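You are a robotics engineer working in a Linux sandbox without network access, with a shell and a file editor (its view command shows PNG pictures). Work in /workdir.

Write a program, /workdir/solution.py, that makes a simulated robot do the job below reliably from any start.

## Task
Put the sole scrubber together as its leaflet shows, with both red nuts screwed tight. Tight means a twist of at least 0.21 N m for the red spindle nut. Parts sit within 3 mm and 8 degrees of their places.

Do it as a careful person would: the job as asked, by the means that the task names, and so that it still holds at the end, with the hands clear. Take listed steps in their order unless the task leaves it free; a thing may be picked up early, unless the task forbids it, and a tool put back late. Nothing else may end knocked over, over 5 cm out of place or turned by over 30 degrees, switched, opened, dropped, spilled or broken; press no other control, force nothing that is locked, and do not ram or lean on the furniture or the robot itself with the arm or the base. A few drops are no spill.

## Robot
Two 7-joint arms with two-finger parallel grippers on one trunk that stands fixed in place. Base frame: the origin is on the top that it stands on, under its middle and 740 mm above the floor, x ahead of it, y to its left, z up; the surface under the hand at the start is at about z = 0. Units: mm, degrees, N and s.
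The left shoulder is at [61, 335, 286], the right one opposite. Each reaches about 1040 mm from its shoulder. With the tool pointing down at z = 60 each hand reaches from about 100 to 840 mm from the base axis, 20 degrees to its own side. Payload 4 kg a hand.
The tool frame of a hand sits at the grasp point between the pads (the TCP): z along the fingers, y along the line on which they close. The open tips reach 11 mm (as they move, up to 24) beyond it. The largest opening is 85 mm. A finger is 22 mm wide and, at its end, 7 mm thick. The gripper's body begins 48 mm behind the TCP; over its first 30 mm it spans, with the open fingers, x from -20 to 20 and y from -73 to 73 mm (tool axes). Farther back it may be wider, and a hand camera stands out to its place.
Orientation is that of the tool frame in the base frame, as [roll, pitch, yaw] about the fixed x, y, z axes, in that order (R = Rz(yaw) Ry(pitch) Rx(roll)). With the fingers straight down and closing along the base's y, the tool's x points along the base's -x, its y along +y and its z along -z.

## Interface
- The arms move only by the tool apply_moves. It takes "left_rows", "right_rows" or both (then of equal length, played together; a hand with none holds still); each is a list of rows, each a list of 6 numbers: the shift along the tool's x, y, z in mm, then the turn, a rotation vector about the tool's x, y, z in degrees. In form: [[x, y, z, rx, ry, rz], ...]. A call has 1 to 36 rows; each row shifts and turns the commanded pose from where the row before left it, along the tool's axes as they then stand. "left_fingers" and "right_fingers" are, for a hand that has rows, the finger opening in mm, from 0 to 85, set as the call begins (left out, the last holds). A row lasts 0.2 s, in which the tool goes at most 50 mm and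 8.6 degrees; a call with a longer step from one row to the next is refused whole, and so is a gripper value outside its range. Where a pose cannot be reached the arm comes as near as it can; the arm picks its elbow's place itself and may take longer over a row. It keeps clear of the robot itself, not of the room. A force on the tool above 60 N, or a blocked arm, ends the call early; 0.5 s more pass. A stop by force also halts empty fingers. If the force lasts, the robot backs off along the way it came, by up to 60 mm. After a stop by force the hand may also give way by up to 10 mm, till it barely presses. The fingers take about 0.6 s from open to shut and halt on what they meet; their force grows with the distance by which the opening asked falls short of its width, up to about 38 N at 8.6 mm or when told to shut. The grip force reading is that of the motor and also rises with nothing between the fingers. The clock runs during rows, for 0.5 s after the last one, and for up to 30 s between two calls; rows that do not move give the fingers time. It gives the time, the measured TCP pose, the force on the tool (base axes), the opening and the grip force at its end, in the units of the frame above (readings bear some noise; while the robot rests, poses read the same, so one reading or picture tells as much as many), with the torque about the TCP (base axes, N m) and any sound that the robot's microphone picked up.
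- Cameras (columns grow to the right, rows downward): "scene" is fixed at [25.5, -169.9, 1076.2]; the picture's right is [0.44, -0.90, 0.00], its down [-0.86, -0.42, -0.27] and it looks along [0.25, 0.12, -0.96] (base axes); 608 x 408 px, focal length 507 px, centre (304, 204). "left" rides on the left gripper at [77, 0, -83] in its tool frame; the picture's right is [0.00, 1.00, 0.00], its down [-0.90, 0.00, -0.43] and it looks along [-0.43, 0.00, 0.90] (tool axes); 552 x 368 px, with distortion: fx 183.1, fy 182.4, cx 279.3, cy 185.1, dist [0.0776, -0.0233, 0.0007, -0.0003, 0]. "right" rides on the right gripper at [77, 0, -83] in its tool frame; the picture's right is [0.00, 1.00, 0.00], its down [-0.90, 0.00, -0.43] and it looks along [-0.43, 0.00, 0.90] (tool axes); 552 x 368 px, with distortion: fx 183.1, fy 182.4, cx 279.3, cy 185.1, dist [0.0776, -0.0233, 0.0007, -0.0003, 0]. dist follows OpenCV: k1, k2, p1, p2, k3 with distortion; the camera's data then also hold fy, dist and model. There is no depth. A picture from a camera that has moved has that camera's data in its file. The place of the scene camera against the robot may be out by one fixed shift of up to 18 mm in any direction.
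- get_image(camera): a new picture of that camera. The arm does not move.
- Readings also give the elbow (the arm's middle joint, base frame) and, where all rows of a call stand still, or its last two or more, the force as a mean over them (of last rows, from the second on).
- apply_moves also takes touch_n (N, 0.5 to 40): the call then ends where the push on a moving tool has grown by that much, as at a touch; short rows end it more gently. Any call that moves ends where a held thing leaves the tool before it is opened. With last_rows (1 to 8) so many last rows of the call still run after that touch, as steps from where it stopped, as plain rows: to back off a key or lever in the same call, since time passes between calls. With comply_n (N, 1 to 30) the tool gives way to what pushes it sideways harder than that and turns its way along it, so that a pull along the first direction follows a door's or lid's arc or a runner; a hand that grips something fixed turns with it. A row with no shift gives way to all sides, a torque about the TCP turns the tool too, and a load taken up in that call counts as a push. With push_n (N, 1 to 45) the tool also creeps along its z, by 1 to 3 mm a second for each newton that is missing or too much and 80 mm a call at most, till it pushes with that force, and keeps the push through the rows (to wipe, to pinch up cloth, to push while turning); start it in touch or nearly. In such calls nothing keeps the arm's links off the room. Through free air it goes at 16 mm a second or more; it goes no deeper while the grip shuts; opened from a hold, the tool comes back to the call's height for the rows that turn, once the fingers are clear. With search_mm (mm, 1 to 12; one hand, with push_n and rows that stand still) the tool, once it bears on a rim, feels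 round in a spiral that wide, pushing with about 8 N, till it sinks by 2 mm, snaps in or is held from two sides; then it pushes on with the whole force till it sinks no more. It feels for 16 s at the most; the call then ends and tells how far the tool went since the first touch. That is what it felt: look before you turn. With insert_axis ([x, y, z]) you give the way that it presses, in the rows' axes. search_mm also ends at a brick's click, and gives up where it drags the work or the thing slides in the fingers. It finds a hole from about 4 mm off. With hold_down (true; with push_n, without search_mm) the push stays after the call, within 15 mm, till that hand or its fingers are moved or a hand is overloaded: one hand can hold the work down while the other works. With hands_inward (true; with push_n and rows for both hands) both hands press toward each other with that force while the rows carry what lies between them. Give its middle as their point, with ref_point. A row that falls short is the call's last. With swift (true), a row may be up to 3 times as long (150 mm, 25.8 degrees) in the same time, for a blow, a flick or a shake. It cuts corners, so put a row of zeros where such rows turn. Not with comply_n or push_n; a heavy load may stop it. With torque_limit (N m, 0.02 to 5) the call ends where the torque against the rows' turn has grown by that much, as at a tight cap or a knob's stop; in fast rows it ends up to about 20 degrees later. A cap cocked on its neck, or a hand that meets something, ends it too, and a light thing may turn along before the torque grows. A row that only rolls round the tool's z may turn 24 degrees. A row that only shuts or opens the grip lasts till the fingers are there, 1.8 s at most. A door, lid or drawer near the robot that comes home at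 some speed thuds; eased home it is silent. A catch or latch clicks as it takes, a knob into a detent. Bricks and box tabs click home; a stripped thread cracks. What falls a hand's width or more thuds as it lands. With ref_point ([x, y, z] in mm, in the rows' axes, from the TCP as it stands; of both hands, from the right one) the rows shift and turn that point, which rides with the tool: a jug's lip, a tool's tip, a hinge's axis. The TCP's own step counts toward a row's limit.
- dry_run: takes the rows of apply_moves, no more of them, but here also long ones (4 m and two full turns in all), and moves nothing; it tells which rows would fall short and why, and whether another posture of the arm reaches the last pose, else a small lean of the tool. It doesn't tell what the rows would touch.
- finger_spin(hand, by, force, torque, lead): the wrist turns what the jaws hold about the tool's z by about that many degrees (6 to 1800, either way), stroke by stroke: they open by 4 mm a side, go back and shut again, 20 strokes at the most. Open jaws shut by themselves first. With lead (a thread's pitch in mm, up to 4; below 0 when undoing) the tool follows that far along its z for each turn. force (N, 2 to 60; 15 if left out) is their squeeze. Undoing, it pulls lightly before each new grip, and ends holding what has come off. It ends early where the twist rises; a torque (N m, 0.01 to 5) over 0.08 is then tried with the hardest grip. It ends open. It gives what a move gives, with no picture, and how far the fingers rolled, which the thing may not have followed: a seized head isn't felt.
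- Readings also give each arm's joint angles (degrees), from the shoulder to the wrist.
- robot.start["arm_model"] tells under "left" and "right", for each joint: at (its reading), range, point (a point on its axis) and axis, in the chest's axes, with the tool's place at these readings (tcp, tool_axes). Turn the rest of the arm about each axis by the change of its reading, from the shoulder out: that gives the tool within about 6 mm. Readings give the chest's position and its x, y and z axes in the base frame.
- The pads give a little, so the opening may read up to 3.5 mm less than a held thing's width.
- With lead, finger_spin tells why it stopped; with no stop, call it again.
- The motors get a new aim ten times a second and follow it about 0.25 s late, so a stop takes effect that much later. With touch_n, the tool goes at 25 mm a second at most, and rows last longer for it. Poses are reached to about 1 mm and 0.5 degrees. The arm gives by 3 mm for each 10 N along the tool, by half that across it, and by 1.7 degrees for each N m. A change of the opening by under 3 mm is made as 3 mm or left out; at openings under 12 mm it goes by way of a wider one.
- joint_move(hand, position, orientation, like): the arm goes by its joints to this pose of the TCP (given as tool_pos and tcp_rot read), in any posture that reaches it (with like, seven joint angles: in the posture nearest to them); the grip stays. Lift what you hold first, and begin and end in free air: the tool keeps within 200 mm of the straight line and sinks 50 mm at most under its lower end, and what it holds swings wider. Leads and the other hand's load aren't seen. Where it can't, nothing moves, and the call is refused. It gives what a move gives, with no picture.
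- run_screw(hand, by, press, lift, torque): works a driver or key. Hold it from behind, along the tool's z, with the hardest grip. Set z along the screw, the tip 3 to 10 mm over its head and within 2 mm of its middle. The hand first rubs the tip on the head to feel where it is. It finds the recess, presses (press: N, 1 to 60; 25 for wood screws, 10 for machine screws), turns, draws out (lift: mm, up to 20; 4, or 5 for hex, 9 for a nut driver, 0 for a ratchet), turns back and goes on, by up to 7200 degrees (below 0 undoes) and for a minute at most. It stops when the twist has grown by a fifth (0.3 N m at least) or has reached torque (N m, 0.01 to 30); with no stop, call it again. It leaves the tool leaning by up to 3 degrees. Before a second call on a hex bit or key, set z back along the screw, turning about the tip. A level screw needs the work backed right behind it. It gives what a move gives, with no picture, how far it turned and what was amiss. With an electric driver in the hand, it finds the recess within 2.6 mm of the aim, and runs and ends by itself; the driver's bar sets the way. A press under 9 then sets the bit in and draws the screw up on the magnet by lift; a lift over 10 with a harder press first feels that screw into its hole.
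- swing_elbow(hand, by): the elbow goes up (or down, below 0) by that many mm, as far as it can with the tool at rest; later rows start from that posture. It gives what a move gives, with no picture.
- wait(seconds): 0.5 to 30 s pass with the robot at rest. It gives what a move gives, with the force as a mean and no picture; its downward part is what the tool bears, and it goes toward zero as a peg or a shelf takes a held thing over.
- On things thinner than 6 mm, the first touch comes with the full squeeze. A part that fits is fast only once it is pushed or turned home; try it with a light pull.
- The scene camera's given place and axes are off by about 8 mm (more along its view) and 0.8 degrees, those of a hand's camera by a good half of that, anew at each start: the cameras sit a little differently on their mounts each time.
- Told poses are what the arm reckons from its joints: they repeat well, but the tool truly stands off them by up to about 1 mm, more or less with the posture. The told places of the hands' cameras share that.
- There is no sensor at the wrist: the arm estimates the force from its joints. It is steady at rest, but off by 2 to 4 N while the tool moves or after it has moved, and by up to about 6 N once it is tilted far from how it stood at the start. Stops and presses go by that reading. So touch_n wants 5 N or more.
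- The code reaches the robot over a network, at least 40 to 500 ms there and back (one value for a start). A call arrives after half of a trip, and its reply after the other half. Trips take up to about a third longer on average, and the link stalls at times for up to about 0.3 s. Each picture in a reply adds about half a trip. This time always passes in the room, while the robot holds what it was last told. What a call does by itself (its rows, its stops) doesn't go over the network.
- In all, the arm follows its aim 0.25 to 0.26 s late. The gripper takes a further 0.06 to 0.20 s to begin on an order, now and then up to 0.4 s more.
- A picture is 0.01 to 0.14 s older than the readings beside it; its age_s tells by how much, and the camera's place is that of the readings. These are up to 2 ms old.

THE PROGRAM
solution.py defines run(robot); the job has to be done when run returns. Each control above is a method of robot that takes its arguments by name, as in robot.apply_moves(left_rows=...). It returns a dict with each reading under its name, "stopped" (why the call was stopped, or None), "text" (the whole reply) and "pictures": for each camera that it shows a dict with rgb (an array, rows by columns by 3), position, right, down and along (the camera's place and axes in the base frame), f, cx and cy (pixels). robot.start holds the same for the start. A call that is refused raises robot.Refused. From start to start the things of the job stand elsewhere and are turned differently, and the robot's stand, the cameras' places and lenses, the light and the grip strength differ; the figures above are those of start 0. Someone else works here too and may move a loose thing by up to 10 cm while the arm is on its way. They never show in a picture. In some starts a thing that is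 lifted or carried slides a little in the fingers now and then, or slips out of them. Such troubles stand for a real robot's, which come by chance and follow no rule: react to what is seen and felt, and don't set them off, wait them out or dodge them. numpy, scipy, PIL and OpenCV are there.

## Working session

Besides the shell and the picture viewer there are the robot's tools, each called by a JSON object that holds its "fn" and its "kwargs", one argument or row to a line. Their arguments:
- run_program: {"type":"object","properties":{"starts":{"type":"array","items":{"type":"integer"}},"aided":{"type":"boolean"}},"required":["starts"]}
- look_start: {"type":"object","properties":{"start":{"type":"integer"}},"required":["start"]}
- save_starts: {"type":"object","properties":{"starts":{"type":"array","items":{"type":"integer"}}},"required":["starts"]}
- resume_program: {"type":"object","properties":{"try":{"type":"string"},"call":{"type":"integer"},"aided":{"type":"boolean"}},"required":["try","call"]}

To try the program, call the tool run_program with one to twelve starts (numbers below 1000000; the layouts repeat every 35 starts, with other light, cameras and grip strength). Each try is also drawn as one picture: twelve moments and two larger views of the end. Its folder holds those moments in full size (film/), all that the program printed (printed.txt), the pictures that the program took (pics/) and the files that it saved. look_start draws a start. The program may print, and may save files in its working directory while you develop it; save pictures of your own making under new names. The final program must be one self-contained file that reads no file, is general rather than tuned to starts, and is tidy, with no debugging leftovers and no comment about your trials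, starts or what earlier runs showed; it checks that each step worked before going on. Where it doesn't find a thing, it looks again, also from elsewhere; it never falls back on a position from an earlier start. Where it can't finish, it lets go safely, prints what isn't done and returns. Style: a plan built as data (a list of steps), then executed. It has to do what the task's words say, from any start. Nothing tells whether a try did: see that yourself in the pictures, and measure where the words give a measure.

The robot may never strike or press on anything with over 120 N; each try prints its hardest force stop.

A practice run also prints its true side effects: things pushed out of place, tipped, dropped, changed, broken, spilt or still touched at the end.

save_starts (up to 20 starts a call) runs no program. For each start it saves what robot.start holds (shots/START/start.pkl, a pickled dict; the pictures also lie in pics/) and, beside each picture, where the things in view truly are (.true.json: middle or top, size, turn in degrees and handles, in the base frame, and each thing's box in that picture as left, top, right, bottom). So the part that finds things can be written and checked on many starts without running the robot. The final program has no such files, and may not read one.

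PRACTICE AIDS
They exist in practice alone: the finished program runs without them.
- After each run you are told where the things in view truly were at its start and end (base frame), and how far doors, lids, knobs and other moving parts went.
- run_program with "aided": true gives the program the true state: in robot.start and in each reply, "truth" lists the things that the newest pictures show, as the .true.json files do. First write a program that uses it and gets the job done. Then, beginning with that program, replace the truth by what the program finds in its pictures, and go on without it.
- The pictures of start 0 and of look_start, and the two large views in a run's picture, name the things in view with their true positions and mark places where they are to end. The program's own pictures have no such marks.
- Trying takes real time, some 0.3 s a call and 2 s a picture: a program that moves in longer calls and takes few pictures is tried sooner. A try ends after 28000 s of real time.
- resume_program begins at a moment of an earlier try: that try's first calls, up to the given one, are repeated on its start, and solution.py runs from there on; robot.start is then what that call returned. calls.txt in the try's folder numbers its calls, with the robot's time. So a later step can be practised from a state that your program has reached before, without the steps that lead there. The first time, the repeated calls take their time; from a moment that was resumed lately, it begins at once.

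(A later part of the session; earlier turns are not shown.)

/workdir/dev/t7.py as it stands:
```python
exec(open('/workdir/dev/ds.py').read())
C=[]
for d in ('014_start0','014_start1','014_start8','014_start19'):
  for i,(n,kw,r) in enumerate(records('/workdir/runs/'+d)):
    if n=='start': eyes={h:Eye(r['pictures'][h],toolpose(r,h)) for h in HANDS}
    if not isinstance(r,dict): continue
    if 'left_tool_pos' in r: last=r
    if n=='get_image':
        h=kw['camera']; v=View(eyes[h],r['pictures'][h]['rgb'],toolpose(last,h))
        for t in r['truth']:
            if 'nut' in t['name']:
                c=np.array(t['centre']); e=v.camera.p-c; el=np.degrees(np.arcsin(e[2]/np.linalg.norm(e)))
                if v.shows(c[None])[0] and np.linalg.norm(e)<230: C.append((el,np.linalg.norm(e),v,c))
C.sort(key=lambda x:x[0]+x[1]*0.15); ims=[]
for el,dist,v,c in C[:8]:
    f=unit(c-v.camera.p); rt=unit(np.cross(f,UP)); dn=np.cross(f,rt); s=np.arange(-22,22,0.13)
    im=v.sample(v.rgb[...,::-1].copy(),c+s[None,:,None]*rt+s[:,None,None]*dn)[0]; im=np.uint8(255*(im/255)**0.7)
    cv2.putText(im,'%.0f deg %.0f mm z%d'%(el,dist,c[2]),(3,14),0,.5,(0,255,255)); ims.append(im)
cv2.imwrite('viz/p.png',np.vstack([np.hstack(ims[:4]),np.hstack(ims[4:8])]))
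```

```bash
cd /workdir && cat src/h_job.py; cat dev/hooks.py dev/rec.py
```

```text
# ---------------------------------------------------------------- the job

SURVEY = [  # x, y (outward), z, yaw (outward), lean: views that cover an arm's half of the bench
    (420, 200, 300, 10, 0), (520, 300, 320, 20, -10), (480, 290, 280, 90, -15), (310, 290, 270, 95, -20),
    (330, 300, 270, 165, -20), (340, 150, 270, 180, 0), (210, 90, 270, 180, -10), (250, 100, 270, 265, -15)]
ROUND_THE_HOUSING = [  # ahead, aside, z, yaw: views for the calibration
    (35, 0, 235, 270), (30, -60, 205, 180), (30, 60, 205, 180), (35, 0, 235, 90), (30, 60, 205, 5), (30, -60, 205, 5)]
SEARCH_PLACES = np.array([(x, y, 0.0) for x, y in [*product((230, 500), (0, -300, 300)), (90, -170), (90, 170)]])
PECKS = {  # for round parts and others: shifts along a part's x and y, and turns, tried where it doesn't go in
    True: [(0, 0, 0), (1, 0, 0), (-1, 0, 0), (0, 1, 0), (0, -1, 0), (0, 0, 6), (0, 0, -6), (1.2, 1.2, 0),
           (-1.2, 1.2, 0), (-1.2, -1.2, 0), (1.2, -1.2, 0), (0, 0, 12), (0, 0, -12)],
    False: [(0, 0, 0), (1, 0, 0), (-1, 0, 0), (0, 1, 0), (0, -1, 0), (2, 0, 0), (-2, 0, 0), (1, 1, 0), (-1, 1, 0),
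            (-1, -1, 0), (1, -1, 0), (0, 0, 1.2), (0, 0, -1.2), (3, 0, 0), (-3, 0, 0)]}
# Strokes on a nut: the angle, the angle per row, and the twist (N m) at which the stroke ends.
RUN = (150.0, 15.0, 0.3)  # runs it down; the twist is the 0.21 asked for and a margin for the arm's estimate
PROOF = (30.0, 3.0, 0.3)  # tries whether it is tight; the estimate is steadier in a slow turn
PULL_UP = (150.0, 15.0, 0.7)  # takes it on as far as even a weak grip can
PRESS = 2.5  # how far the fingers are aimed into a part that they drag; the arm's give makes it some 8 N
ATTEMPTS = 12


def area(middle, reach):
    """The x and y of the cells of a map round a place."""
    return [np.arange(centre - half, centre + half, CELL) for centre, half in zip(middle, np.broadcast_to(reach, 2))]


class Job:
    def __init__(self, robot):
        self.hands = [Hand(robot, name) for name in HANDS]
        self.bench = Bench(self.hands)

    # ---- moving about

    def park(self, hand):
        if not hand.parked:
            hand.rise()
            for joints in self.bench.route(hand, PARK):
                hand.swing(joints)
            hand.parked = True

    def travel(self, hand, tools):
        """Swing the hand through free air to the first of these poses, ready to go on down through the others."""
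        postures = hand.arm.follow(tools)
        if not postures:
            raise Setback("a pose is out of reach")
        hand.rise()
        for other in self.hands:
            if other is not hand:
                self.park(other)
        for joints in self.bench.route(hand, postures[0]):
            hand.swing(joints)
        if tools[1:] and not hand.can_follow(tools[1:]):
            raise Setback("the arm can't go down there")
        hand.trail = tools[:-1]

    def tour(self, hand, tools):
        """Pictures from those of the poses that the hand gets to."""
        views = []
        for tool in tools:
            with suppress(Setback):
                self.travel(hand, [tool])
                views.append(hand.look())
        return views

    def nearest_hand(self, place):
        return min(self.hands, key=lambda hand: np.linalg.norm(hand.arm.shoulder - place) + 150 * hand.parked)

    # ---- looking

    def overview(self, hand, lift=0):
        side = SIDE[hand.name]
        return self.tour(hand, [Pose(np.array([x, side * y, z + lift]), pointing_down(side * yaw, lean))
                                for x, y, z, yaw, lean in SURVEY])

    def circle_housing(self, hand, housing):
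        side = SIDE[hand.name]
        return self.tour(hand, [Pose((housing * Pose.flat(0, 0, 0, side * yaw))([ahead, side * aside, z]),
                                     pointing_down(housing.yaw + side * yaw)) for ahead, aside, z, yaw in ROUND_THE_HOUSING])

    def look_round(self, place, backs=(-30, 40, 120)):
        """Pictures of a place from several sides, with the tool standing back from it by the first length that fits."""
        hand = self.nearest_hand(place)
        solids, tools = self.bench.solids(hand), []
        for quarter in range(0, 360, 90):
            options = [Pose(turn("z", quarter + yaw) @ [-back, 0, z] + place * [1, 1, 0], pointing_down(quarter + yaw, lean))
                       for z, lean, back, yaw in product((200, 260), (0, -20, 20), backs, (0, -30, 30))]
            tools += [tool for tool in options if room(hand.arm, [tool], hand_balls(85), solids) > 25][:1]
        hand.rise()
        hand.grip(85)
        return self.tour(hand, tools)

    def survey(self):
        """Calibrate both cameras, and find the housing, the parts and all that is in the way."""
        bench, views, housing = self.bench, [], None
        for hand in self.hands:
            wide = self.overview(hand)
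            hand.eye.balance(wide)
            housing = housing or spot_housing(wide) or spot_housing(self.overview(hand, lift=60))
            if not housing:
                raise Setback("the housing was not found")
            close = self.circle_housing(hand, housing)
            housing, misfit = calibrate(close, housing) if len(close) > 3 else (None, np.inf)
            if misfit > 0.7:
                raise Setback("the views of the housing do not agree")
            bench.housing[hand.name] = housing
            views += wide + close
        self.update(views, *area((380, 0), (400, 620)))
        bench.others = map_bench(views, bench.solids(self.hands[0]))

    def update(self, views, xs, ys):
        """Bring the places of the loose parts in an area up to date; true if any lies elsewhere than thought."""
        bench, news, changed = self.bench, [], False
        fixed = bench.others + [Solid.box(bench.housing[HANDS[0]], HOUSING_HALF, FRAME_Z)]
        unseen = [part for part in bench.parts if not part.mounted]
        for name, rough in spot_parts(views, xs, ys):
            pose = min(solid.distance(rough.p) for solid in fixed) > -8 and sight(views, name, rough)
            same = [part for part in bench.loose(name) if pose and np.linalg.norm(part.pose.p - pose.p) < 15]
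            unseen = [part for part in unseen if part not in same]
            if pose and not same:
                news.append((name, pose))

        def may_be_at(part, pose):
            if not part.pose:
                return len(views) > 1
            return (np.linalg.norm(part.pose.p - pose.p) < 140 and showing(views, part.pose(part.kind.middle))
                    and not sight(views, part.name, part.pose))

        for name, pose in news:
            part = next((part for part in unseen if part.name == name and may_be_at(part, pose)), None)
            if part:
                part.pose, changed = pose, True
                unseen.remove(part)
        return changed

    def search(self, part):
        """Look for a part, however it lies: round the place where it went missing, then farther off."""
        last, part.lost_at = part.lost_at, None
        places = SEARCH_PLACES if last is None else [last, *sorted(SEARCH_PLACES, key=lambda p: np.linalg.norm(p - last))]
        for place in places:
            views = self.look_round(place)
            if len(views) > 1:
                self.update(views, *area(place, 260))
                solids = self.bench.solids(self.hands[0], part, spindles=())
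                for rough in [part.pose] if part.pose else spot_lost(views, part.name, *area(place, 260), solids):
                    middle = rough(part.kind.middle)
                    near = showing(views, middle) + self.look_round(middle, backs=(60, 20, -30, 120))
                    part.pose = next(spot_lost(near, part.name, *area(middle, 60), solids), part.pose)
                    if part.pose:
                        return

    # ---- handling

    def confirm(self, grasp, close):
        """Measure the part from where the hand is, and make sure that nothing round it has been moved."""
        part = grasp.part
        if not part.ready:  # it has just been measured from all round
            return part.pose
        view = grasp.hand.look()
        pose = sight([view], part.name, part.pose) if close or view.shows(part.pose(part.kind.hull)).all() else part.pose
        if not pose:
            part.lose(part.pose.p)
            raise Setback(f"the {part.name} was not seen where it lay")
        planned, part.pose = grasp.tool(), pose
        if np.abs(planned.step_to(grasp.tool())).max() > 8:
            part.tries = []
            raise Setback(f"the {part.name} has been moved")
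        if self.update([view], *area(pose.p, 160)):
            raise Setback("a part has been moved")
        return pose

    @staticmethod
    def take(grasp):
        """Shut the fingers on the part, and see how it sits between them."""
        hand, part, load = grasp.hand, grasp.part, grasp.load()
        hand.grip(0)
        if not hand.holds(load.width):
            hand.grip(grasp.opening)
            part.lose(part.pose.p)
            raise Setback(f"the fingers did not close well on the {part.name}")
        pose, closing = hand.tool * load.hold.inverse(), hand.tool.R[:, 1]
        if part.ready and part.kind.round:
            seen, support = measure([hand.look()], part.name, part.pose)
            if support > SEEN and abs(closing @ (seen.p - pose.p)) < 1.5:
                part.pose = seen
        if part.ready:  # the pads have brought it to their middle, and squared it unless it is round
            centred = part.pose.p + closing * (closing @ (pose.p - part.pose.p))
            pose = Pose.flat(*centred[:2], 0, (part.pose if part.kind.round else pose).yaw)
        part.pose, hand.load = pose, Load(part, pose.inverse() * hand.tool, load.width)

    def pick(self, grasp):
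        """Take a part and lift it into free air."""
        hand, part = grasp.hand, grasp.part
        opening, solids = grasp.opening, self.bench.solids(hand, part)
        part.tries.append(grasp)
        hand.grip(opening)
        self.travel(hand, best_approach(hand.arm, grasp.tool(), hand_balls(opening), solids, NEAR))
        hand.grip(85)
        sightings = [part.pose, self.confirm(grasp, close=False)]
        for tool in hand.trail[1:]:
            hand.move(tool, opening=opening, touch_n=12)
        sightings.append(self.confirm(grasp, close=True))
        if not part.kind.round:  # nothing will centre it lengthwise, so go by the middle one of the sightings
            length = part.pose.R[:, 0]
            part.pose = part.pose.shifted(length * np.median([length @ (pose.p - part.pose.p) for pose in sightings]))
        if not hand.slide(grasp.tool(), step=5, touch_n=8) and np.linalg.norm(hand.tool.p - grasp.tool().p) > 5:
            raise Setback(f"the fingers met something on their way to the {part.name}")
        self.take(grasp)
        hand.trail = best_approach(hand.arm, hand.aim, load_balls(hand.load), solids, 12)[:-1]
        hand.rise()

    def set_down(self, hand):
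        """Lay what the hand holds on a free patch of the bench, or else back where it lay."""
        part = hand.load.part
        pose = self.bench.laying(hand, hand.load, foresight=True)[0] or part.pose
        tool = pose * hand.load.hold
        self.travel(hand, descent(tool))
        hand.move(tool.shifted(UP * 20), touch_n=10)
        hand.slide(tool.shifted(UP * -4), step=2, touch_n=6)
        hand.let_go()
        part.lose(pose(part.kind.middle))
        part.tries = []
        hand.rise()

    def drag(self, part):
        """Draw a part that the fingers can't get round into the open, by pressing on its top."""
        hand, tool, way = self.bench.choose_drag(part)
        bottom = tool.shifted(UP * (2 - np.ptp(part.pose(part.kind.hull)[:, 2])))
        hand.rise()
        hand.grip(0)
        self.travel(hand, best_approach(hand.arm, tool, hand_balls(0), self.bench.solids(hand, part), 12))
        part.lose(part.pose(part.kind.middle) + way / 2)
        part.tries = []
        for pose in hand.trail[1:]:
            hand.move(pose, touch_n=10)
        if not hand.slide(bottom, step=1.5, touch_n=6):
            hand.slide(hand.aim.shifted(UP * -PRESS))
            hand.slide(hand.aim.shifted(way), step=6, touch_n=20)
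            hand.trail = best_approach(hand.arm, hand.aim, hand_balls(0), self.bench.solids(hand), 12)[:-1]
        hand.rise()

    @staticmethod
    def insert(hand, seat):
        """Lower the load into its seat, feeling round where it lands on an edge, and let it go."""
        def tool(z, peck):
            return seat * Pose.flat(peck[0], peck[1], z - seat.p[2], peck[2]) * load.hold

        load, kind = hand.load, hand.load.part.kind
        rim, aside = (PIN_Z, 8) if kind.round else (FRAME_Z, 3)
        ledge = SHOULDER_Z if kind.period == 90 else rim  # the lowest edge on which it may catch
        lowest = max(seat.p[2], LOWEST_ON_SPINDLE * kind.round)

        # Setting it on the rim first levels it, and tells how far it has slid down in the fingers.
        beside = [*aside * load.hold.R[:2, 1], 0]
        hand.move(tool(rim + 14, beside), touch_n=12)
        hand.slide(tool(rim - 5, beside), step=1.5, touch_n=6 if kind.round else 9)
        if hand.foot > rim + 10:
            raise Setback("the part meets something above its seat")
        load.hold = load.hold.shifted(UP * max(hand.foot - rim, -1))

        for peck in PECKS[kind.round]:
            hand.move(tool(hand.foot + 4, peck), touch_n=15)
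            hand.slide(tool(lowest - 3 * (lowest == seat.p[2]), peck), step=1.0 + kind.round, touch_n=5 + kind.round)
            if hand.foot < min(lowest + 9, ledge - 1.5):
                return hand.let_go()
        raise Setback("the part does not go into its seat")

    def fetch(self, name, side):
        """Pick up a part of this name, after standing upright on the bench all that has fallen. Returns the hand."""
        bench = self.bench
        for _ in range(8):
            for part in bench.parts:
                if not part.pose and (part.lost_at is not None or part.name == name and not bench.loose(name)):
                    self.search(part)
            parts = [part for part in bench.loose() if not part.ready][:1] or bench.loose(name)
            if not parts:
                raise Setback(f"no {name} was found")
            grasp = bench.choose_grasp(parts, side)[0]
            if not grasp or len(grasp.part.tries) > 2:
                self.drag(grasp.part if grasp else parts[0])
                continue
            fits = grasp.part.ready and bench.seating(grasp.hand, grasp.load(), side)[0]
            self.pick(grasp)
            if fits:
                return grasp.hand
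            self.set_down(grasp.hand)
        raise Setback(f"the {name} does not come to stand upright")

    def mount(self, name, side):
        """Put a part of this name in its seat, unless one that is missing is seen to have got there."""
        part = next((part for part in self.bench.parts if part.name == name and not part.pose), None)
        seat = self.bench.seat(self.hands[0], name, side)
        if not part or not on_seat(self.look_round(seat.p), name, seat):
            hand = self.fetch(name, side)
            part, seat = hand.load.part, self.bench.seating(hand, hand.load, side)[0]
            if not seat:
                raise Setback(f"the {name} can't be set in as it is held")
            self.travel(hand, lowering(part.kind, seat, hand.load.hold))
            del hand.trail[1:]
            self.insert(hand, seat)
            part.lose(seat.p)
            hand.rise()
            if not on_seat([hand.look()], name, seat):
                raise Setback(f"the {name} is not in its seat")
        part.pose, part.mounted = seat, True

    def tighten(self, name, side):
        """Run the nut down stroke by stroke, until it lies on the stack and bears the twist again and again."""
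        if self.bench.stack(side)[-1].name != name:
            self.mount(name, side)
        *_, below, nut = self.bench.stack(side)
        hand, top = self.nearest_hand(nut.pose.p), below.pose.p[2] + below.kind.height
        home = self.bench.housing[hand.name] * Pose.flat(0, side * SPINDLE_Y, top)
        x, y, _ = home.p - hand.arm.shoulder
        tool = Pose(home([0, 0, 3 + tip_reach(nut.width)]), pointing_down(np.degrees(np.arctan2(y, x)) + 180))
        start = tool.nudged([0, 0, 0, 0, 0, -RUN[0] / 2])
        self.travel(hand, [tool.shifted(UP * 55), tool])
        hand.grip(nut.width + SPARE)
        hand.move(tool, step=5, touch_n=8)
        tight = False
        with suppress(Slip):
            tight = any(hand.stroke(start, *RUN) and sum(hand.stroke(start, *PROOF) for _ in range(4)) >= 3
                        for _ in range(24))
            for _ in range(6 * tight):
                hand.stroke(start, *PULL_UP)
        hand.rise()
        if not (tight and (on_seat([hand.look()], name, home) or on_seat(self.look_round(home.p), name, home))):
            nut.lose(home.p)
            raise Setback("the nut does not come tight on its stack")
        nut.pose = home

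    def recover(self):
        """Get into free air, and lay down what is still held."""
        for hand in self.hands:
            hand.rise()
            if hand.load:
                self.set_down(hand)

    def attempt(self, action, *details):
        """Carry out one step, anew after each setback; returns what kept it from being done, if anything."""
        trouble = None
        for _ in range(ATTEMPTS):
            try:
                self.recover()
                return getattr(self, action)(*details)
            except Setback as setback:
                trouble = setback
        return trouble


def run(robot):
    job = Job(robot)
    steps = [("survey",)] + PLAN
    for index, step in enumerate(steps):
        trouble = job.attempt(*step)
        if trouble:
            print(f"Stopped, as {trouble}. Not done: {steps[index:]}")
            break
    else:
        print("The sole scrubber is put together and both nuts are tight.")
    for hand in job.hands:
        job.attempt("park", hand)


# ---- dev hooks
import pickle as _pk, os as _os, sys as _sys, json as _js, io as _io
def _kindof(n):
    for k,v in {'black brush':'black ring','blue brush':'blue ring','white brush':'white ring','flange':'flange','nut':'nut','guard':'guard','sole brush':'brush'}.items():
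        if k in n: return v
def _near(name,p):
    c=[t for t in REC.truth if _kindof(t['name'])==name]
    if not c: return None
    t=min(c,key=lambda t:np.linalg.norm(np.array(t['centre'])-p)); return t['centre'],t['yaw'],t['tilt']
def _wrapm(cls,name,pre=None,post=None):
    f=getattr(cls,name); static=isinstance(cls.__dict__[name],staticmethod)
    def g(*a,**k):
        if pre: pre(*a,**k)
        try: r=f(*a,**k)
        except Setback as e:
            if not getattr(e,'told',0): e.told=1; dbg(f'!! #{REC.n} t={REC.clock} SETBACK in {name}:',e)
            raise
        if post: post(r,*a,**k)
        return r
    setattr(cls,name,staticmethod(g) if static else g)
def _wrapf(name,post):
    f=globals()[name]
    def g(*a,**k):
        r=f(*a,**k); post(r,*a,**k); return r
    globals()[name]=g
class _Pk(_pk.Pickler):
    def persistent_id(s,o):
        if o is REC: return 'REC'
        if isinstance(o,type) and globals().get(o.__name__) is o and o.__module__==Job.__module__: return 'cls:'+o.__name__
class _Up(_pk.Unpickler):
    def persistent_load(s,i): return REC if i=='REC' else globals()[i[4:]]
def _save(job):
    _os.makedirs('jobs',exist_ok=True)
    with open(f'jobs/{REC.n}.pkl','wb') as f: _Pk(f).dump((job,REC.step))
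_wrapm(Job,'attempt',lambda j,*a:setattr(REC,'step',REC.step+1))
_wrapm(Job,'mount',lambda j,n,s:dbg(f'== #{REC.n} t={REC.clock} mount',n,s))
_wrapm(Job,'tighten',lambda j,n,s:dbg(f'== #{REC.n} t={REC.clock} tighten',n,s))
_wrapm(Job,'recover',_save); _wrapm(Job,'travel')
_wrapm(Job,'search',lambda j,p:(setattr(REC,'last',p.lost_at),dbg(f'#{REC.n} search',p.name,p.lost_at)),lambda r,j,p:dbg(f'#{REC.n}  found',p.pose and (p.pose(p.kind.middle),p.pose.R[2],p.pose.R[:,0]),'truth',p.pose and _near(p.name,p.pose.p)))
_wrapm(Job,'look_round',lambda j,p,**k:dbg(f'#{REC.n} look_round',p))
_wrapm(Bench,'choose_drag',None,lambda r,b,p:dbg(f'#{REC.n} DRAG',p.name,p.pose(p.kind.middle),r[0].name,r[1].R[:,2],r[2]))
_wrapf('on_seat',lambda r,v,n,s:r or dbg(f'!! #{REC.n} NOT ON SEAT',n,len(v)))
_wrapm(Job,'set_down',lambda j,h:dbg(f'#{REC.n} set_down'))
_wrapm(Job,'survey',None,lambda r,j:dbg('survey',{h:(P.p,round(P.yaw,2)) for h,P in j.bench.housing.items()},'missing',[p.name for p in j.bench.parts if not p.pose],'solids',len(j.bench.others)))
_wrapm(Job,'update',None,lambda r,j,v,*a:(r and len(v)<20) and dbg('update changed',[(p.name,p.pose and p.pose.p[:2].round()) for p in j.bench.parts if not p.mounted]))
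_wrapm(Job,'pick',lambda j,g:dbg(f'pick {g.hand.name} {g.part.pose.p.round()} up {g.part.pose.R[2].round(1)} axis {g.axis} yaw {g.yaw%360:.0f} lean {g.lean} spare {g.spare} gap {room(g.hand.arm,finely(approach(g.tool())),hand_balls(g.opening),j.bench.solids(g.hand,g.part)):.1f}'))
_wrapm(Job,'take',None,lambda r,g:dbg(f'  held #{REC.n}',g.part.pose.p[:2],round(g.part.pose.yaw,1),'w',g.hand.width,'in tool',g.hand.load.hold.inverse().p,'truth',_near(g.part.name,g.part.pose.p)))
_wrapf('best_approach',lambda r,a,t,*x:np.hypot(*(r[0].p-r[2].p)[:2])>1 and dbg('  slant',r[0].p-r[2].p))
_wrapm(Job,'insert',lambda h,seat:(setattr(REC,'n0',REC.n),setattr(REC,'hz',h.load.hold.p[2]),setattr(REC,'load',h.load)),
       lambda r,h,seat:dbg('  in: calls',REC.n-REC.n0,'foot %.1f slid %.1f'%(REC.foot,REC.load.hold.p[2]-REC.hz),'seat',seat.p,round(seat.yaw),'truth',_near(REC.name,seat.p)))
_wrapm(Hand,'let_go',lambda h:(setattr(REC,'foot',h.foot),setattr(REC,'name',h.load.part.name)))
_wrapm(Bench,'route',None,lambda r,b,h,g:len(r)>1 and dbg('  route',len(r)))
def _ny(h): return [(t['centre'][2],t['yaw']) for t in REC.truth if 'nut' in t['name'] and np.hypot(*(h.tool.p-t['centre'])[:2])<9]
_wrapm(Hand,'stroke',None,lambda r,h,t,a,*x:dbg('  stroke',a,r,'z',h.tool.p[2],'q3',h.joints[2],_ny(h)))
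_wrapf('on_seat',lambda r,v,n,s:n=='nut' and v and dbg('  nut at','%.1f %.2f'%(lambda f:(f[0].p[2],np.median(f[1])))(Silhouettes(v,n).fit(s,RISE)),'want',s.p[2]))


# ---- dev recorder
import pickle as _pk, time as _tm, builtins as _bi, traceback as _tb
_LOG=open('log.txt','a',buffering=1)
def dbg(*a): _bi.print(*a,file=_LOG)
np.set_printoptions(precision=2,suppress=True,linewidth=220)
class _Rec:
    def __init__(s,robot):
        s._r=robot; s.Refused=robot.Refused; s.start=robot.start; s.f=open('rec.pkl','wb'); s.n=0; s.truth=[]; s.clock=0; s.step=-1; s._dump('start',{},robot.start)
    def _dump(s,name,kw,r):
        if isinstance(r,dict):
            r=dict(r); r['pictures']={c:dict(P,rgb=cv2.imencode('.png',P['rgb'])[1]) for c,P in r.get('pictures',{}).items()}
            for c in ('left','right','scene'): r.pop(c,None)
            if r.get('truth'): s.truth=r['truth']
            s.clock=r.get('clock',s.clock)
        _pk.dump((name,kw,r),s.f); s.f.flush()
    def __getattr__(s,name):
        def call(**kw):
            s.n+=1
            try: r=getattr(s._r,name)(**kw)
            except s.Refused as e:
                dbg(f'#{s.n} REFUSED',name,e); s._dump(name,kw,str(e)); raise
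            s._dump(name,kw,r)
            extra=[l for l in r['text'].split('\n') if any(k in l for k in ('sound','leant','heard','thud','crack','microphone'))]
            if (r.get('stopped') and 'as much as was asked' not in r['stopped'] and 'torque grew' not in r['stopped']) or extra: dbg(f'#{s.n} t={s.clock} {name} STOP',r.get('stopped'),extra)
            return r
        return call
_run=run
def _resume():
    """resume.json: list of saved job files; the one whose tool poses match robot.start is used."""
    for f in _js.load(open('/workdir/dev/resume.json')):
        job,step=_Up(open('/workdir/runs/'+f,'rb')).load()
        if all(np.linalg.norm(h.tool.p-REC.start[h.name+'_tool_pos'])<1.0 for h in job.hands): return job,step
def run(robot):
    global REC, Job, PLAN
    REC=_Rec(robot)
    try:
        if robot.start['clock']<1: return _run(REC)
        job,step=_resume(); [p.tries.clear() for p in job.bench.parts]; REC.step=step-1; dbg('resumed at step',step)
        for s in ([('survey',)]+PLAN)[step:step+_js.load(open('/workdir/dev/resume_steps.json'))]:
            t=job.attempt(*s)
            if t: dbg('STOPPED',t); break
    except Exception:
        dbg(_tb.format_exc()); raise
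```

```bash
cd /workdir; for s in runs/037_start*; do echo "$s drops $(grep -c DROP $s/log.txt) drags $(grep -c DRAG $s/log.txt) setbacks $(grep -c SETBACK $s/log.txt) failed $(grep -c FAILED $s/log.txt)"; done; cat dev/dig.sh
```

```text
runs/037_start35 drops 6 drags 0 setbacks 7 failed 0
runs/037_start36 drops 8 drags 1 setbacks 46 failed 3
runs/037_start37 drops 10 drags 2 setbacks 16 failed 0
runs/037_start38 drops 3 drags 0 setbacks 16 failed 1
runs/037_start41 drops 4 drags 3 setbacks 9 failed 0
runs/037_start42 drops 6 drags 0 setbacks 6 failed 0
runs/037_start45 drops 8 drags 1 setbacks 24 failed 1
runs/037_start47 drops 11 drags 1 setbacks 27 failed 1
runs/037_start49 drops 11 drags 0 setbacks 11 failed 0
runs/037_start51 drops 9 drags 1 setbacks 10 failed 0
runs/037_start52 drops 8 drags 1 setbacks 8 failed 0
runs/037_start54 drops 10 drags 2 setbacks 45 failed 3
#!/bin/sh
for d in "$@"; do echo "--- $d"; grep -E '!!|search|found|set_down|changed|REFUSED|blocked|thud|STOP|Traceback|in: calls ([5-9]|[1-9][0-9])' $d/log.txt | cut -c1-${W:-170} | head -${N:-14}; done
```

```bash
cd /workdir && cut -c1-210 runs/037_start54/log.txt | grep -v "slant\|look_round\|route" | head -90
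```

```text
survey {'right': (array([ 428.14, -120.01,    0.  ]), np.float64(-0.09)), 'left': (array([ 428.13, -119.93,    0.  ]), np.float64(-0.02))} missing [] solids 7
== #64 t=123.0 mount flange -1
pick left [126. -53.   0.] up [0. 0. 1.] axis None yaw 105 lean 0 spare 16.0 gap 17.4
  held #75 [125.77 -52.95] -6.3 w 40.0 in tool [-0.92 -0.   25.3 ] truth ([126.0, -54.0, 5.0], -6.0, 0)
#79 DROP flange [224. -93. 183.] [ 44. -29.   0.]
#80 t=176.5 apply_moves STOP None ['heard: thud']
!! #81 t=177.7 SETBACK in mount: the flange has slipped out of the fingers
== #81 t=177.7 mount flange -1
!! #95 NOT ON SEAT flange 4
#95 search flange [224.08 -92.54 183.09]
update changed [('flange', array([ 321., -432.])), ('flange', array([ 388., -337.])), ('brush', array([104., 131.])), ('black ring', array([ 534., -475.])), ('black ring', array([261., 130.])), ('blue ring', ar
#117  found (array([189.37, -59.09,   4.5 ]), array([-0.,  0.,  1.]), array([ 0.87,  0.5 , -0.  ])) truth ([189.0, -59.0, 5.0], -62.0, 0)
pick right [258.  29.   0.] up [0. 0. 1.] axis None yaw 240 lean 0 spare 16.0 gap 43.7
  held #128 [258.63  28.9 ] 22.0 w 39.6 in tool [-0.12  0.   25.2 ] truth ([259.0, 29.0, 5.0], -159.0, 0)
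  in: calls 5 foot 75.4 slid 0.6 seat [ 428.01 -200.01   56.  ] 0 truth ([428.0, -200.0, 61.0], 179.0, 0)
== #140 t=347.6 mount flange 1
pick right [ 388. -337.    0.] up [0. 0. 1.] axis None yaw 45 lean 10 spare 16.0 gap 15.2
  held #152 [ 387.8 -336.3] 14.8 w 39.6 in tool [-4.01  0.   26.  ] truth ([388.0, -337.0, 5.0], -76.0, 0)
#156 DROP flange [ 392. -311.  178.] [26. 40.  0.]
#157 t=382.1 apply_moves STOP None ['heard: thud']
!! #158 t=383.1 SETBACK in mount: the flange has slipped out of the fingers
== #158 t=383.1 mount flange 1
== #171 t=428.9 mount brush 0
pick right [104. 131.   0.] up [0. 0. 1.] axis 1 yaw 257 lean -10 spare 16.0 gap 9.5
  held #181 [103.13 131.59] 76.0 w 45.2 in tool [ 5.85  0.   38.87] truth ([103.0, 131.0, 16.0], -13.0, 0)
#185 DROP brush [251.  44. 200.] [ 62. -90.   0.]
#186 t=460.1 apply_moves STOP None ['heard: thud']
!! #187 t=462.2 SETBACK in mount: the brush has slipped out of the fingers
== #187 t=462.2 mount brush 0
!! #198 NOT ON SEAT brush 4
#198 search brush [250.78  44.46 199.68]
update changed [('flange', array([ 321., -432.])), ('brush', array([263.,  21.])), ('black ring', array([ 534., -475.])), ('black ring', array([261., 130.])), ('blue ring', array([ 437., -454.])), ('blue ring',
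#218  found (array([263.05,  21.71,  16.  ]), array([0., 0., 1.]), array([0.51, 0.86, 0.  ])) truth ([263.0, 21.0, 16.0], -30.0, 0)
pick left [263.  22.   0.] up [0. 0. 1.] axis 1 yaw 59 lean 0 spare 16.0 gap 42.4
  held #232 [263.49  21.45] 59.0 w 45.2 in tool [ 0.07  0.   38.  ] truth ([263.0, 21.0, 16.0], -30.0, 0)
  in: calls 7 foot 50.4 slid -0.3 seat [ 428.13 -119.93   50.  ] 180 truth ([428.0, -120.0, 66.0], 91.0, 0)
== #246 t=632.3 mount black ring -1
pick right [ 534. -475.    0.] up [0. 0. 1.] axis None yaw 165 lean 0 spare 16.0 gap 40.6
  held #262 [ 533.9  -474.72] -26.0 w 54.0 in tool [ 0.57  0.   24.  ] truth ([534.0, -475.0, 9.0], -26.0, 0)
#266 DROP black ring [ 483. -345.  188.] [-41.  91.   0.]
#267 t=675.5 apply_moves STOP None ['heard: thud']
!! #268 t=676.7 SETBACK in mount: the black ring has slipped out of the fingers
== #268 t=676.7 mount black ring -1
!! #279 NOT ON SEAT black ring 4
#279 search black ring [ 483.4  -345.02  187.92]
update changed [('flange', array([ 321., -432.])), ('black ring', array([ 488., -322.])), ('black ring', array([261., 130.])), ('blue ring', array([ 437., -454.])), ('blue ring', array([471.,  85.])), ('white r
#299  found (array([ 487.87, -321.54,    9.  ]), array([-0.,  0.,  1.]), array([-0.71, -0.7 , -0.  ])) truth ([488.0, -322.0, 9.0], -34.0, 0)
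pick right [261. 130.   0.] up [0. 0. 1.] axis None yaw 245 lean 0 spare 16.0 gap 46.1
  held #310 [260.91 128.57] 7.4 w 54.0 in tool [-0.7 -0.  23.9] truth ([261.0, 129.0, 9.0], 8.0, 0)
  in: calls 5 foot 75.2 slid 0.0 seat [ 428.01 -200.01   65.  ] 0 truth ([428.0, -200.0, 74.0], 1.0, 0)
== #323 t=831.9 mount black ring 1
pick right [ 488. -322.    0.] up [-0.  0.  1.] axis None yaw 320 lean 10 spare 8.0 gap 2.6
  held #334 [ 488.03 -321.89] -124.0 w 54.7 in tool [-3.86 -0.   24.91] truth ([488.0, -322.0, 9.0], -34.0, 0)
#338 DROP black ring [ 453. -209.  188.] [-3. 31.  0.]
!! #340 t=869.7 SETBACK in mount: the black ring has slipped out of the fingers
== #340 t=869.7 mount black ring 1
!! #350 NOT ON SEAT black ring 4
#350 search black ring [ 452.51 -208.93  188.18]
update changed [('flange', array([ 321., -432.])), ('black ring', array([ 524., -198.])), ('blue ring', array([ 437., -454.])), ('blue ring', array([471.,  85.])), ('white ring', array([489., 177.])), ('white r
#370  found (array([ 524.63, -198.85,   27.67]), array([-0.82,  0.  ,  0.58]), array([-0.58,  0.  , -0.82])) truth ([525.0, -199.0, 28.0], -127.0, 60)
#370 DRAG black ring [ 524.63 -198.85   27.67] right [ 0.  0. -1.] [  -0. -200.    0.]
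#381 search black ring [ 524.63 -298.85   27.67]
#401  found (array([ 521. , -203.3,   26.3]), array([-0.71,  0.  ,  0.71]), array([-0.71, -0.02, -0.71])) truth ([521.0, -204.0, 27.0], -137.0, 49)
pick right [ 527. -203.   20.] up [-0.7  0.   0.7] axis 1 yaw 182 lean 10 spare 16.0 gap -3.2
  held #409 [ 527.34 -203.03] -178.2 w 54.7 in tool [ 3.25  0.   20.95] truth ([521.0, -203.0, 26.0], -136.0, 48)
#412 set_down
#422 search black ring [ 240. -320.    9.]
update changed [('flange', array([ 321., -432.])), ('black ring', array([ 239., -320.])), ('blue ring', array([ 437., -454.])), ('blue ring', array([471.,  85.])), ('white ring', array([489., 177.])), ('white r
#443  found (array([ 238.57, -319.85,    9.  ]), array([-0.,  0.,  1.]), array([-0.7 ,  0.71, -0.  ])) truth ([239.0, -320.0, 9.0], -148.0, 0)
pick left [ 239. -320.    0.] up [-0.  0.  1.] axis None yaw 105 lean 0 spare 16.0 gap 40.3
  held #459 [ 239.1  -319.45] 121.8 w 54.7 in tool [-0.86  0.   23.9 ] truth ([239.0, -320.0, 9.0], -148.0, 0)
  in: calls 7 foot 76.4 slid 0.1 seat [428.16 -39.93  65.  ] 180 truth ([428.0, -40.0, 65.0], -91.0, 0)
== #473 t=1257.4 mount blue ring -1
pick left [471.  85.   0.] up [0. 0. 1.] axis None yaw 115 lean 0 spare 16.0 gap 15.8
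  held #484 [471.1   85.54] -5.9 w 54.5 in tool [-0.66  0.   23.6 ] truth ([471.0, 85.0, 9.0], 174.0, 0)
#488 DROP blue ring [471.  81. 174.] [  6. -60.   0.]
!! #490 t=1288.0 SETBACK in mount: the blue ring has slipped out of the fingers
== #490 t=1288.0 mount blue ring -1
!! #504 NOT ON SEAT blue ring 4
#504 search blue ring [470.94  80.84 174.35]
update changed [('flange', array([ 321., -432.])), ('blue ring', array([ 437., -454.])), ('blue ring', array([484.,  65.])), ('white ring', array([489., 177.])), ('white ring', array([ 123., -193.])), ('flange'
#524  found (array([484.19,  64.65,   9.  ]), array([0., 0., 1.]), array([-0.13,  0.99,  0.  ])) truth ([484.0, 65.0, 9.0], 167.0, 0)
pick right [ 437. -454.    0.] up [0. 0. 1.] axis None yaw 160 lean 0 spare 16.0 gap 29.6
  held #537 [ 437.4  -454.04] -19.3 w 54.7 in tool [ 0.73 -0.   23.8 ] truth ([437.0, -454.0, 9.0], -20.0, 0)
  in: calls 5 foot 83.0 slid 0.1 seat [ 428.01 -200.01   83.  ] 0 truth ([428.0, -200.0, 92.0], -1.0, 0)
== #549 t=1452.1 mount blue ring 1
pick right [484.  65.   0.] up [0. 0. 1.] axis None yaw 225 lean 0 spare 16.0 gap 1.7
  held #560 [484.77  64.87] 76.6 w 54.0 in tool [ 0.1  0.  23.6] truth ([485.0, 64.0, 9.0], 167.0, 0)
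#564 DROP blue ring [481.  82. 176.] [-17. -68.   0.]
!! #566 t=1490.0 SETBACK in mount: the blue ring has slipped out of the fingers
```

```bash
cd /workdir && for s in 54 36; do echo "=== $s"; cut -c1-190 runs/037_start$s/log.txt | grep -v "slant\|look_round\|route\|update changed" | awk '/mount guard/{f=1} f' | head -48; done
```

```text
=== 54
== #828 t=2184.7 mount guard -1
pick right [ 288. -169.    0.] up [0. 0. 1.] axis 1 yaw 247 lean 0 spare 16.0 gap 46.0
  held #841 [ 287.99 -169.  ] 66.8 w 4.1 in tool [-0.15  0.   65.  ] truth ([288.0, -169.0, 31.0], -23.0, 0)
#845 DROP guard [ 309. -182.  219.] [ 41. -51.   0.]
#846 t=2218.6 apply_moves STOP None ['heard: thud']
!! #847 t=2219.7 SETBACK in mount: the guard has slipped out of the fingers
== #847 t=2219.7 mount guard -1
!! #857 NOT ON SEAT guard 4
#857 search guard [ 308.59 -182.    219.5 ]
#877  found (array([ 271.91, -304.47,    6.79]), array([-0.  ,  0.99, -0.14]), array([-0.57, -0.82, -0.  ])) truth ([272.0, -304.0, 7.0], 146.0, 99)
pick right [ 297. -322.   11.] up [-0.   1.  -0.1] axis 2 yaw 236 lean -20 spare 16.0 gap 28.9
  held #885 [ 297.33 -321.57] -124.7 w 62.0 in tool [ 6.6  29.93 19.63] truth ([273.0, -305.0, 7.0], 146.0, 98)
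#888 set_down
#889 t=2350.0 joint_move STOP stopped (right hand): the held thing left the tool; the commanded pose is now the measured one ['heard: thud']
!! #890 t=2351.4 SETBACK in travel: the guard has slipped out of the fingers
== #890 t=2351.4 mount guard -1
!! #900 NOT ON SEAT guard 4
#900 search guard [ 271.44 -298.87  176.6 ]
#920  found (array([ 277.36, -269.92,    6.79]), array([ 0.  ,  0.99, -0.14]), array([-0.41, -0.91,  0.  ])) truth ([277.0, -270.0, 7.0], 156.0, 99)
pick right [ 305. -282.   11.] up [ 0.   1.  -0.1] axis 2 yaw 246 lean -30 spare 16.0 gap 15.9
#928 t=2468.6 apply_moves STOP stopped in row 1 (right hand): the force on the tool passed its limit at 60 N (the readings are from after the stop); the commanded pose is now the measured on
!! #929 t=2469.8 SETBACK in take: the fingers did not close well on the guard
== #932 t=2477.2 mount guard -1
!! #943 NOT ON SEAT guard 4
#943 search guard [ 305.42 -282.38   11.1 ]
#963  found (array([ 256.14, -264.98,    6.79]), array([-0.  ,  0.99, -0.14]), array([-0.4 , -0.92, -0.  ])) truth ([256.0, -265.0, 7.0], 156.0, 99)
#963 DRAG guard [ 256.14 -264.98    6.79] left [ 0.  0. -1.] [-57.96 -15.53   0.  ]
#978 search guard [ 227.16 -272.75    6.79]
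#1005  found (array([ 199.7 , -280.29,    6.79]), array([-0.  ,  0.99, -0.14]), array([-0.4 , -0.92, -0.  ])) truth ([199.0, -280.0, 7.0], 157.0, 99)
pick right [ 228. -292.   11.] up [-0.   1.  -0.1] axis 2 yaw 247 lean -30 spare 16.0 gap 37.5
  held #1013 [ 227.63 -292.63] -113.6 w 61.6 in tool [ 8.13 29.84 19.64] truth ([201.0, -281.0, 7.0], 157.0, 99)
#1016 set_down
#1017 REFUSED joint_move it found no way there; nothing moved
!! #1017 t=2721.9 SETBACK in travel: a move was refused: it found no way there; nothing moved
#1017 set_down
#1018 REFUSED joint_move it found no way there; nothing moved
!! #1018 t=2721.9 SETBACK in travel: a move was refused: it found no way there; nothing moved
#1018 set_down
#1019 REFUSED joint_move it found no way there; nothing moved
!! #1019 t=2721.9 SETBACK in travel: a move was refused: it found no way there; nothing moved
#1019 set_down
#1020 REFUSED joint_move it found no way there; nothing moved
!! #1020 t=2721.9 SETBACK in travel: a move was refused: it found no way there; nothing moved
#1020 set_down
#1021 REFUSED joint_move it found no way there; nothing moved
!! #1021 t=2721.9 SETBACK in travel: a move was refused: it found no way there; nothing moved
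#1021 set_down
#1022 REFUSED joint_move it found no way there; nothing moved
=== 36
== #892 t=2687.2 mount guard -1
pick left [395. 220.   0.] up [0. 0. 1.] axis 1 yaw 225 lean 0 spare 16.0 gap 52.2
  held #905 [393.89 219.39] 43.9 w 3.9 in tool [ 0.39  0.   65.  ] truth ([394.0, 218.0, 31.0], -46.0, 0)
  in: calls 5 foot 50.1 slid -0.1 seat [ 428.15 -154.65   50.  ] 0 truth ([427.0, -154.0, 81.0], -90.0, 0)
== #917 t=2752.3 mount guard 1
pick left [ 204. -239.    0.] up [0. 0. 1.] axis 1 yaw 168 lean 0 spare 16.0 gap 52.7
  held #927 [ 204.38 -238.19] 168.6 w 3.9 in tool [ 0.74  0.   65.2 ] truth ([204.0, -238.0, 31.0], -101.0, 0)
#931 DROP guard [322. -52. 231.] [29. 75.  0.]
#932 t=2782.4 apply_moves STOP None ['heard: thud']
!! #933 t=2783.6 SETBACK in mount: the guard has slipped out of the fingers
== #933 t=2783.6 mount guard 1
!! #943 NOT ON SEAT guard 4
#943 search guard [322.   -51.72 230.82]
#963  found (array([263.68, -30.32,   6.79]), array([ 0.  ,  0.99, -0.14]), array([ 0.12, -0.99,  0.  ])) truth ([263.0, -30.0, 7.0], 7.0, 99)
pick right [294. -27.  11.] up [ 0.   1.  -0.1] axis 2 yaw 277 lean -20 spare 16.0 gap 39.6
  held #976 [293.97 -26.66] -83.5 w 62.1 in tool [ 6.6  29.93 19.63] truth ([264.0, -30.0, 7.0], 7.0, 98)
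#979 set_down
#980 REFUSED joint_move it found no way there; nothing moved
!! #980 t=2941.1 SETBACK in travel: a move was refused: it found no way there; nothing moved
#980 set_down
#981 REFUSED joint_move it found no way there; nothing moved
!! #981 t=2941.1 SETBACK in travel: a move was refused: it found no way there; nothing moved
#981 set_down
#982 REFUSED joint_move it found no way there; nothing moved
!! #982 t=2941.1 SETBACK in travel: a move was refused: it found no way there; nothing moved
#982 set_down
#983 REFUSED joint_move it found no way there; nothing moved
!! #983 t=2941.1 SETBACK in travel: a move was refused: it found no way there; nothing moved
#983 set_down
#984 REFUSED joint_move it found no way there; nothing moved
!! #984 t=2941.1 SETBACK in travel: a move was refused: it found no way there; nothing moved
#984 set_down
#985 REFUSED joint_move it found no way there; nothing moved
!! #985 t=2941.1 SETBACK in travel: a move was refused: it found no way there; nothing moved
#985 set_down
#986 REFUSED joint_move it found no way there; nothing moved
!! #986 t=2941.1 SETBACK in travel: a move was refused: it found no way there; nothing moved
#986 set_down
#987 REFUSED joint_move it found no way there; nothing moved
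!! #987 t=2941.1 SETBACK in travel: a move was refused: it found no way there; nothing moved
#987 set_down
#988 REFUSED joint_move it found no way there; nothing moved
!! #988 t=2941.1 SETBACK in travel: a move was refused: it found no way there; nothing moved
#988 set_down
#989 REFUSED joint_move it found no way there; nothing moved
!! #989 t=2941.1 SETBACK in travel: a move was refused: it found no way there; nothing moved
#989 set_down
#990 REFUSED joint_move it found no way there; nothing moved
```

```bash
cd /workdir && cat dev/ds.py; cat /tmp/show.py; cat /tmp/t7.py; cat dev/calls.py
```

```text
import pickle,glob,time,sys,os
for f in sorted(glob.glob('/workdir/src/[a-h]_*.py')): exec(compile(open(f).read(),f,'exec'))
np.set_printoptions(precision=2,suppress=True,linewidth=200)
def dbg(*a): print(*a)
def toolpose(r,h): return Pose(np.array(r[h+'_tool_pos'],float),Rotation.from_euler('xyz',r[h+'_tcp_rot'],degrees=True).as_matrix())
def records(d):
    f=open(d+'/rec.pkl','rb')
    while True:
        try: n,kw,r=pickle.load(f)
        except EOFError: return
        if isinstance(r,dict):
            for P in r['pictures'].values(): P['rgb']=cv2.imdecode(P['rgb'],1)
        yield n,kw,r
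def load(s,cal=True):
    d=sorted(glob.glob(f'/workdir/runs/01[23]_start{s}'))[-1]; views=[]; T={}
    for n,kw,r in records(d):
        if n=='start': st=r; eyes={h:Eye(r['pictures'][h],toolpose(r,h)) for h in HANDS}
        if not isinstance(r,dict): continue
        if 'left_tool_pos' in r: last=r
        if n=='get_image':
            h=kw['camera']; v=View(eyes[h],r['pictures'][h]['rgb'],toolpose(last,h)); v.hand=h; v.tag='sur' if sum(x.hand==h for x in views)<8 else 'cal'; views.append(v)
        for t in r.get('truth',[]): T[(t['name'],tuple(t['centre']))]=t
    for h in eyes: eyes[h].balance([v for v in views if v.hand==h and v.tag=='sur'])
    H=None
    if cal:
        fn=f'/workdir/dev/cal{s}.pkl'
        if not os.path.exists(fn):
            H0=spot_housing(views[:8]); out={}
            for h in HANDS:
                H,e=calibrate([v for v in views if v.hand==h and v.tag=='cal'],H0); out[h]=(H.p,H.R,eyes[h].mount.p,eyes[h].mount.R)
            pickle.dump(out,open(fn,'wb'))
        out=pickle.load(open(fn,'rb'))
        for h in HANDS: eyes[h].mount=Pose(*out[h][2:]); H=Pose(*out[h][:2])
    return st,eyes,views,list(T.values()),H

def kindof(n):
    for k,v in {'black brush':'black ring','blue brush':'blue ring','white brush':'white ring','flange':'flange','nut':'nut','guard':'guard','sole brush':'brush'}.items():
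        if k in n: return v

def truepose(t):
    k=kindof(t['name']); return Pose.flat(*t['centre'][:2],t['foot_top_z'][0],t['yaw']+(0 if KINDS[k].round else 90))

class _Up(pickle.Unpickler):
    def persistent_load(s,i): return None if i=='REC' else globals()[i[4:]]
def loadjob(run,n=None):
    fs=sorted(int(f[:-4]) for f in os.listdir(f'/workdir/runs/{run}/jobs')); n=fs[1] if n is None else max(f for f in fs if f<=n)
    return _Up(open(f'/workdir/runs/{run}/jobs/{n}.pkl','rb')).load()[0]
def shots(run,job=None):
    """All pictures of a run as Views with .n .hand .width .grip .truth"""
    job=job or loadjob(run); eyes={h.name:h.eye for h in job.hands}; out=[]
    for i,(n,kw,r) in enumerate(records('/workdir/runs/'+run)):
        if not isinstance(r,dict): continue
        if 'left_tool_pos' in r: last=r
        if n=='get_image':
            h=kw['camera']; v=View(eyes[h],r['pictures'][h]['rgb'],toolpose(last,h)); v.n=i; v.hand=h; v.width=last[h+'_width']; v.grip=last[h+'_grasp_force']
            v.truth=[t for t in r.get('truth',[]) if kindof(t['name'])]; out.append(v)
    return job,out
def loadviews(fn):
    out=[]
    for e,d in pickle.load(open(fn,'rb')):
        eye=Eye.__new__(Eye); eye.__dict__=e; eye.mount=Pose(**e['mount']) if isinstance(e['mount'],dict) else e['mount']
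        v=View(eye,d['rgb'],Pose(**d['tool'])); v.__dict__.update({k:x for k,x in d.items() if k not in('tool',)}); out.append(v)
    return out
import sys; exec(open('/workdir/dev/ds.py').read())
def crops(run,place,n0,n1,size=60,zoom=4,maxn=6):
    job,V=shots(run); out=[]
    for v in V:
        if n0<=v.n<=n1:
            px=v.locate(np.array([[place]],float))[0,0]
            if 5<px[0]<547 and 5<px[1]<363:
                c=cv2.getRectSubPix(v.rgb,(size,size),(float(px[0]),float(px[1])))
                c=cv2.resize(c,None,fx=zoom,fy=zoom,interpolation=cv2.INTER_CUBIC)
                cv2.putText(c,f'{run[-2:]} {v.n}',(3,14),0,0.5,(255,0,255),1); out.append(c)
    out=out[:maxn]; out+=[np.zeros((size*zoom,size*zoom,3),np.uint8)]*(maxn-len(out))
    return np.hstack(out)
if __name__=='__main__':
    rows=[crops('036_start35',(522,124,33),866,901),crops('036_start45',(524,-9,26),560,585),crops('036_start51',(299,270,27),810,847),
      crops('036_start54',(469,-65,78),1003,1102),crops('036_start41',(239,-492,20),1440,1529),crops('036_start42',(520,-175,17),76,170)]
    cv2.imwrite('/workdir/viz/a.png',np.vstack(rows)[...,::-1])
exec(open('/workdir/dev/ds.py').read())
import collections
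res=collections.defaultdict(list)
for run in ['033_start11','033_start1','033_start2','033_start17','033_start4','031_start6','031_start48','031_start12']:
    job,V=shots(run); H=job.bench.housing['right']
    for v in V:
        if v.n<62 or v.grip>5: continue
        for side in (-1,1):
            ax=H([0,side*80,0])
            on=sorted([(t['centre'][2],kindof(t['name'])) for t in v.truth if np.hypot(*(np.array(t['centre'])-ax)[:2])<4])
            if not on or np.linalg.norm(v.camera.p-ax-UP*on[-1][0])>330 or on[-1][1]=='nut': continue
            z,name=on[-1]; top=z+KINDS[name].height/2
            nxt={'flange':'black ring','black ring':'blue ring','blue ring':'white ring','white ring':'flange'}[name]
            for nm,foot,truth in ((name,top-KINDS[name].height,True),(nxt,top,False)):
                if foot>125: continue
                seat=H*Pose.flat(0,side*80,foot)
                if not showing([v],seat([0,0,KINDS[nm].height])): continue
                c=v.sample(v.colours(),seat([circle(11.5,KINDS[nm].height)[0]]))[0][0]
                res[nm,foot>100,truth].append((on_seat([v],nm,seat),np.mean(tint(c,'orange')>0.1),run,v.n))
for k in sorted(res):
    a=res[k]; print(k,len(a),'pos rate %.2f'%np.mean([x[0] for x in a]),'orange share pct',np.percentile([x[1] for x in a],[0,10,50,90,100]))
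import sys,pickle,numpy as np
np.set_printoptions(precision=1,suppress=True,linewidth=220)
d=sys.argv[1]; a=int(sys.argv[2]); b=int(sys.argv[3]); want=sys.argv[4:] 
last={}
def near(r,h):
    if h+'_tool_pos' in r: last[h]=np.array(r[h+'_tool_pos'])
    c=[t for t in r.get('truth',[]) if any(w in t['name'] for w in want)]
    c=sorted(c,key=lambda t:np.linalg.norm(t['centre']-last.get(h,np.zeros(3))))[:1]
    return [(t['centre'],t['yaw'],t['tilt']) for t in c]
f=open(f'/workdir/runs/{d}/rec.pkl','rb'); n=0
while True:
    try: name,kw,r=pickle.load(f)
    except EOFError: break
    if a<=n<=b:
        h=kw.get('hand') or kw.get('camera') or ('left' if 'left_rows' in kw else 'right')
        if isinstance(r,str): print(n,name,h,'REFUSED',np.array(kw.get('position',[])),np.array(kw.get('like',[])))
        elif name=='dry_run': print(n,'dry_run',r['text'][:150])
        elif name=='get_image':
            print(n,'image',h,near(r,h))
        else:
            rows=kw.get(h+'_rows'); ex={k:v for k,v in kw.items() if not k.endswith('_rows') and k not in('hand','position','orientation','like')}
            print(n,f"t={r['clock']}",name[:5],h[0],len(rows) if rows else '',ex or '','p',np.array(r[h+'_tool_pos']),'r',np.array(r[h+'_tcp_rot']).round(),'w',r[h+'_width'],'g',r[h+'_grasp_force'],'F',np.array(r[h+'_force']),
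                  ('q '+str(np.array(r[h+'_joint angles']).round())+(' goal '+str(np.array(kw['like']).round()) if r['stopped'] else '')) if name=='joint_move' else '',(r['stopped'] or '')[:70],near(r,h) or '')
    n+=1
```

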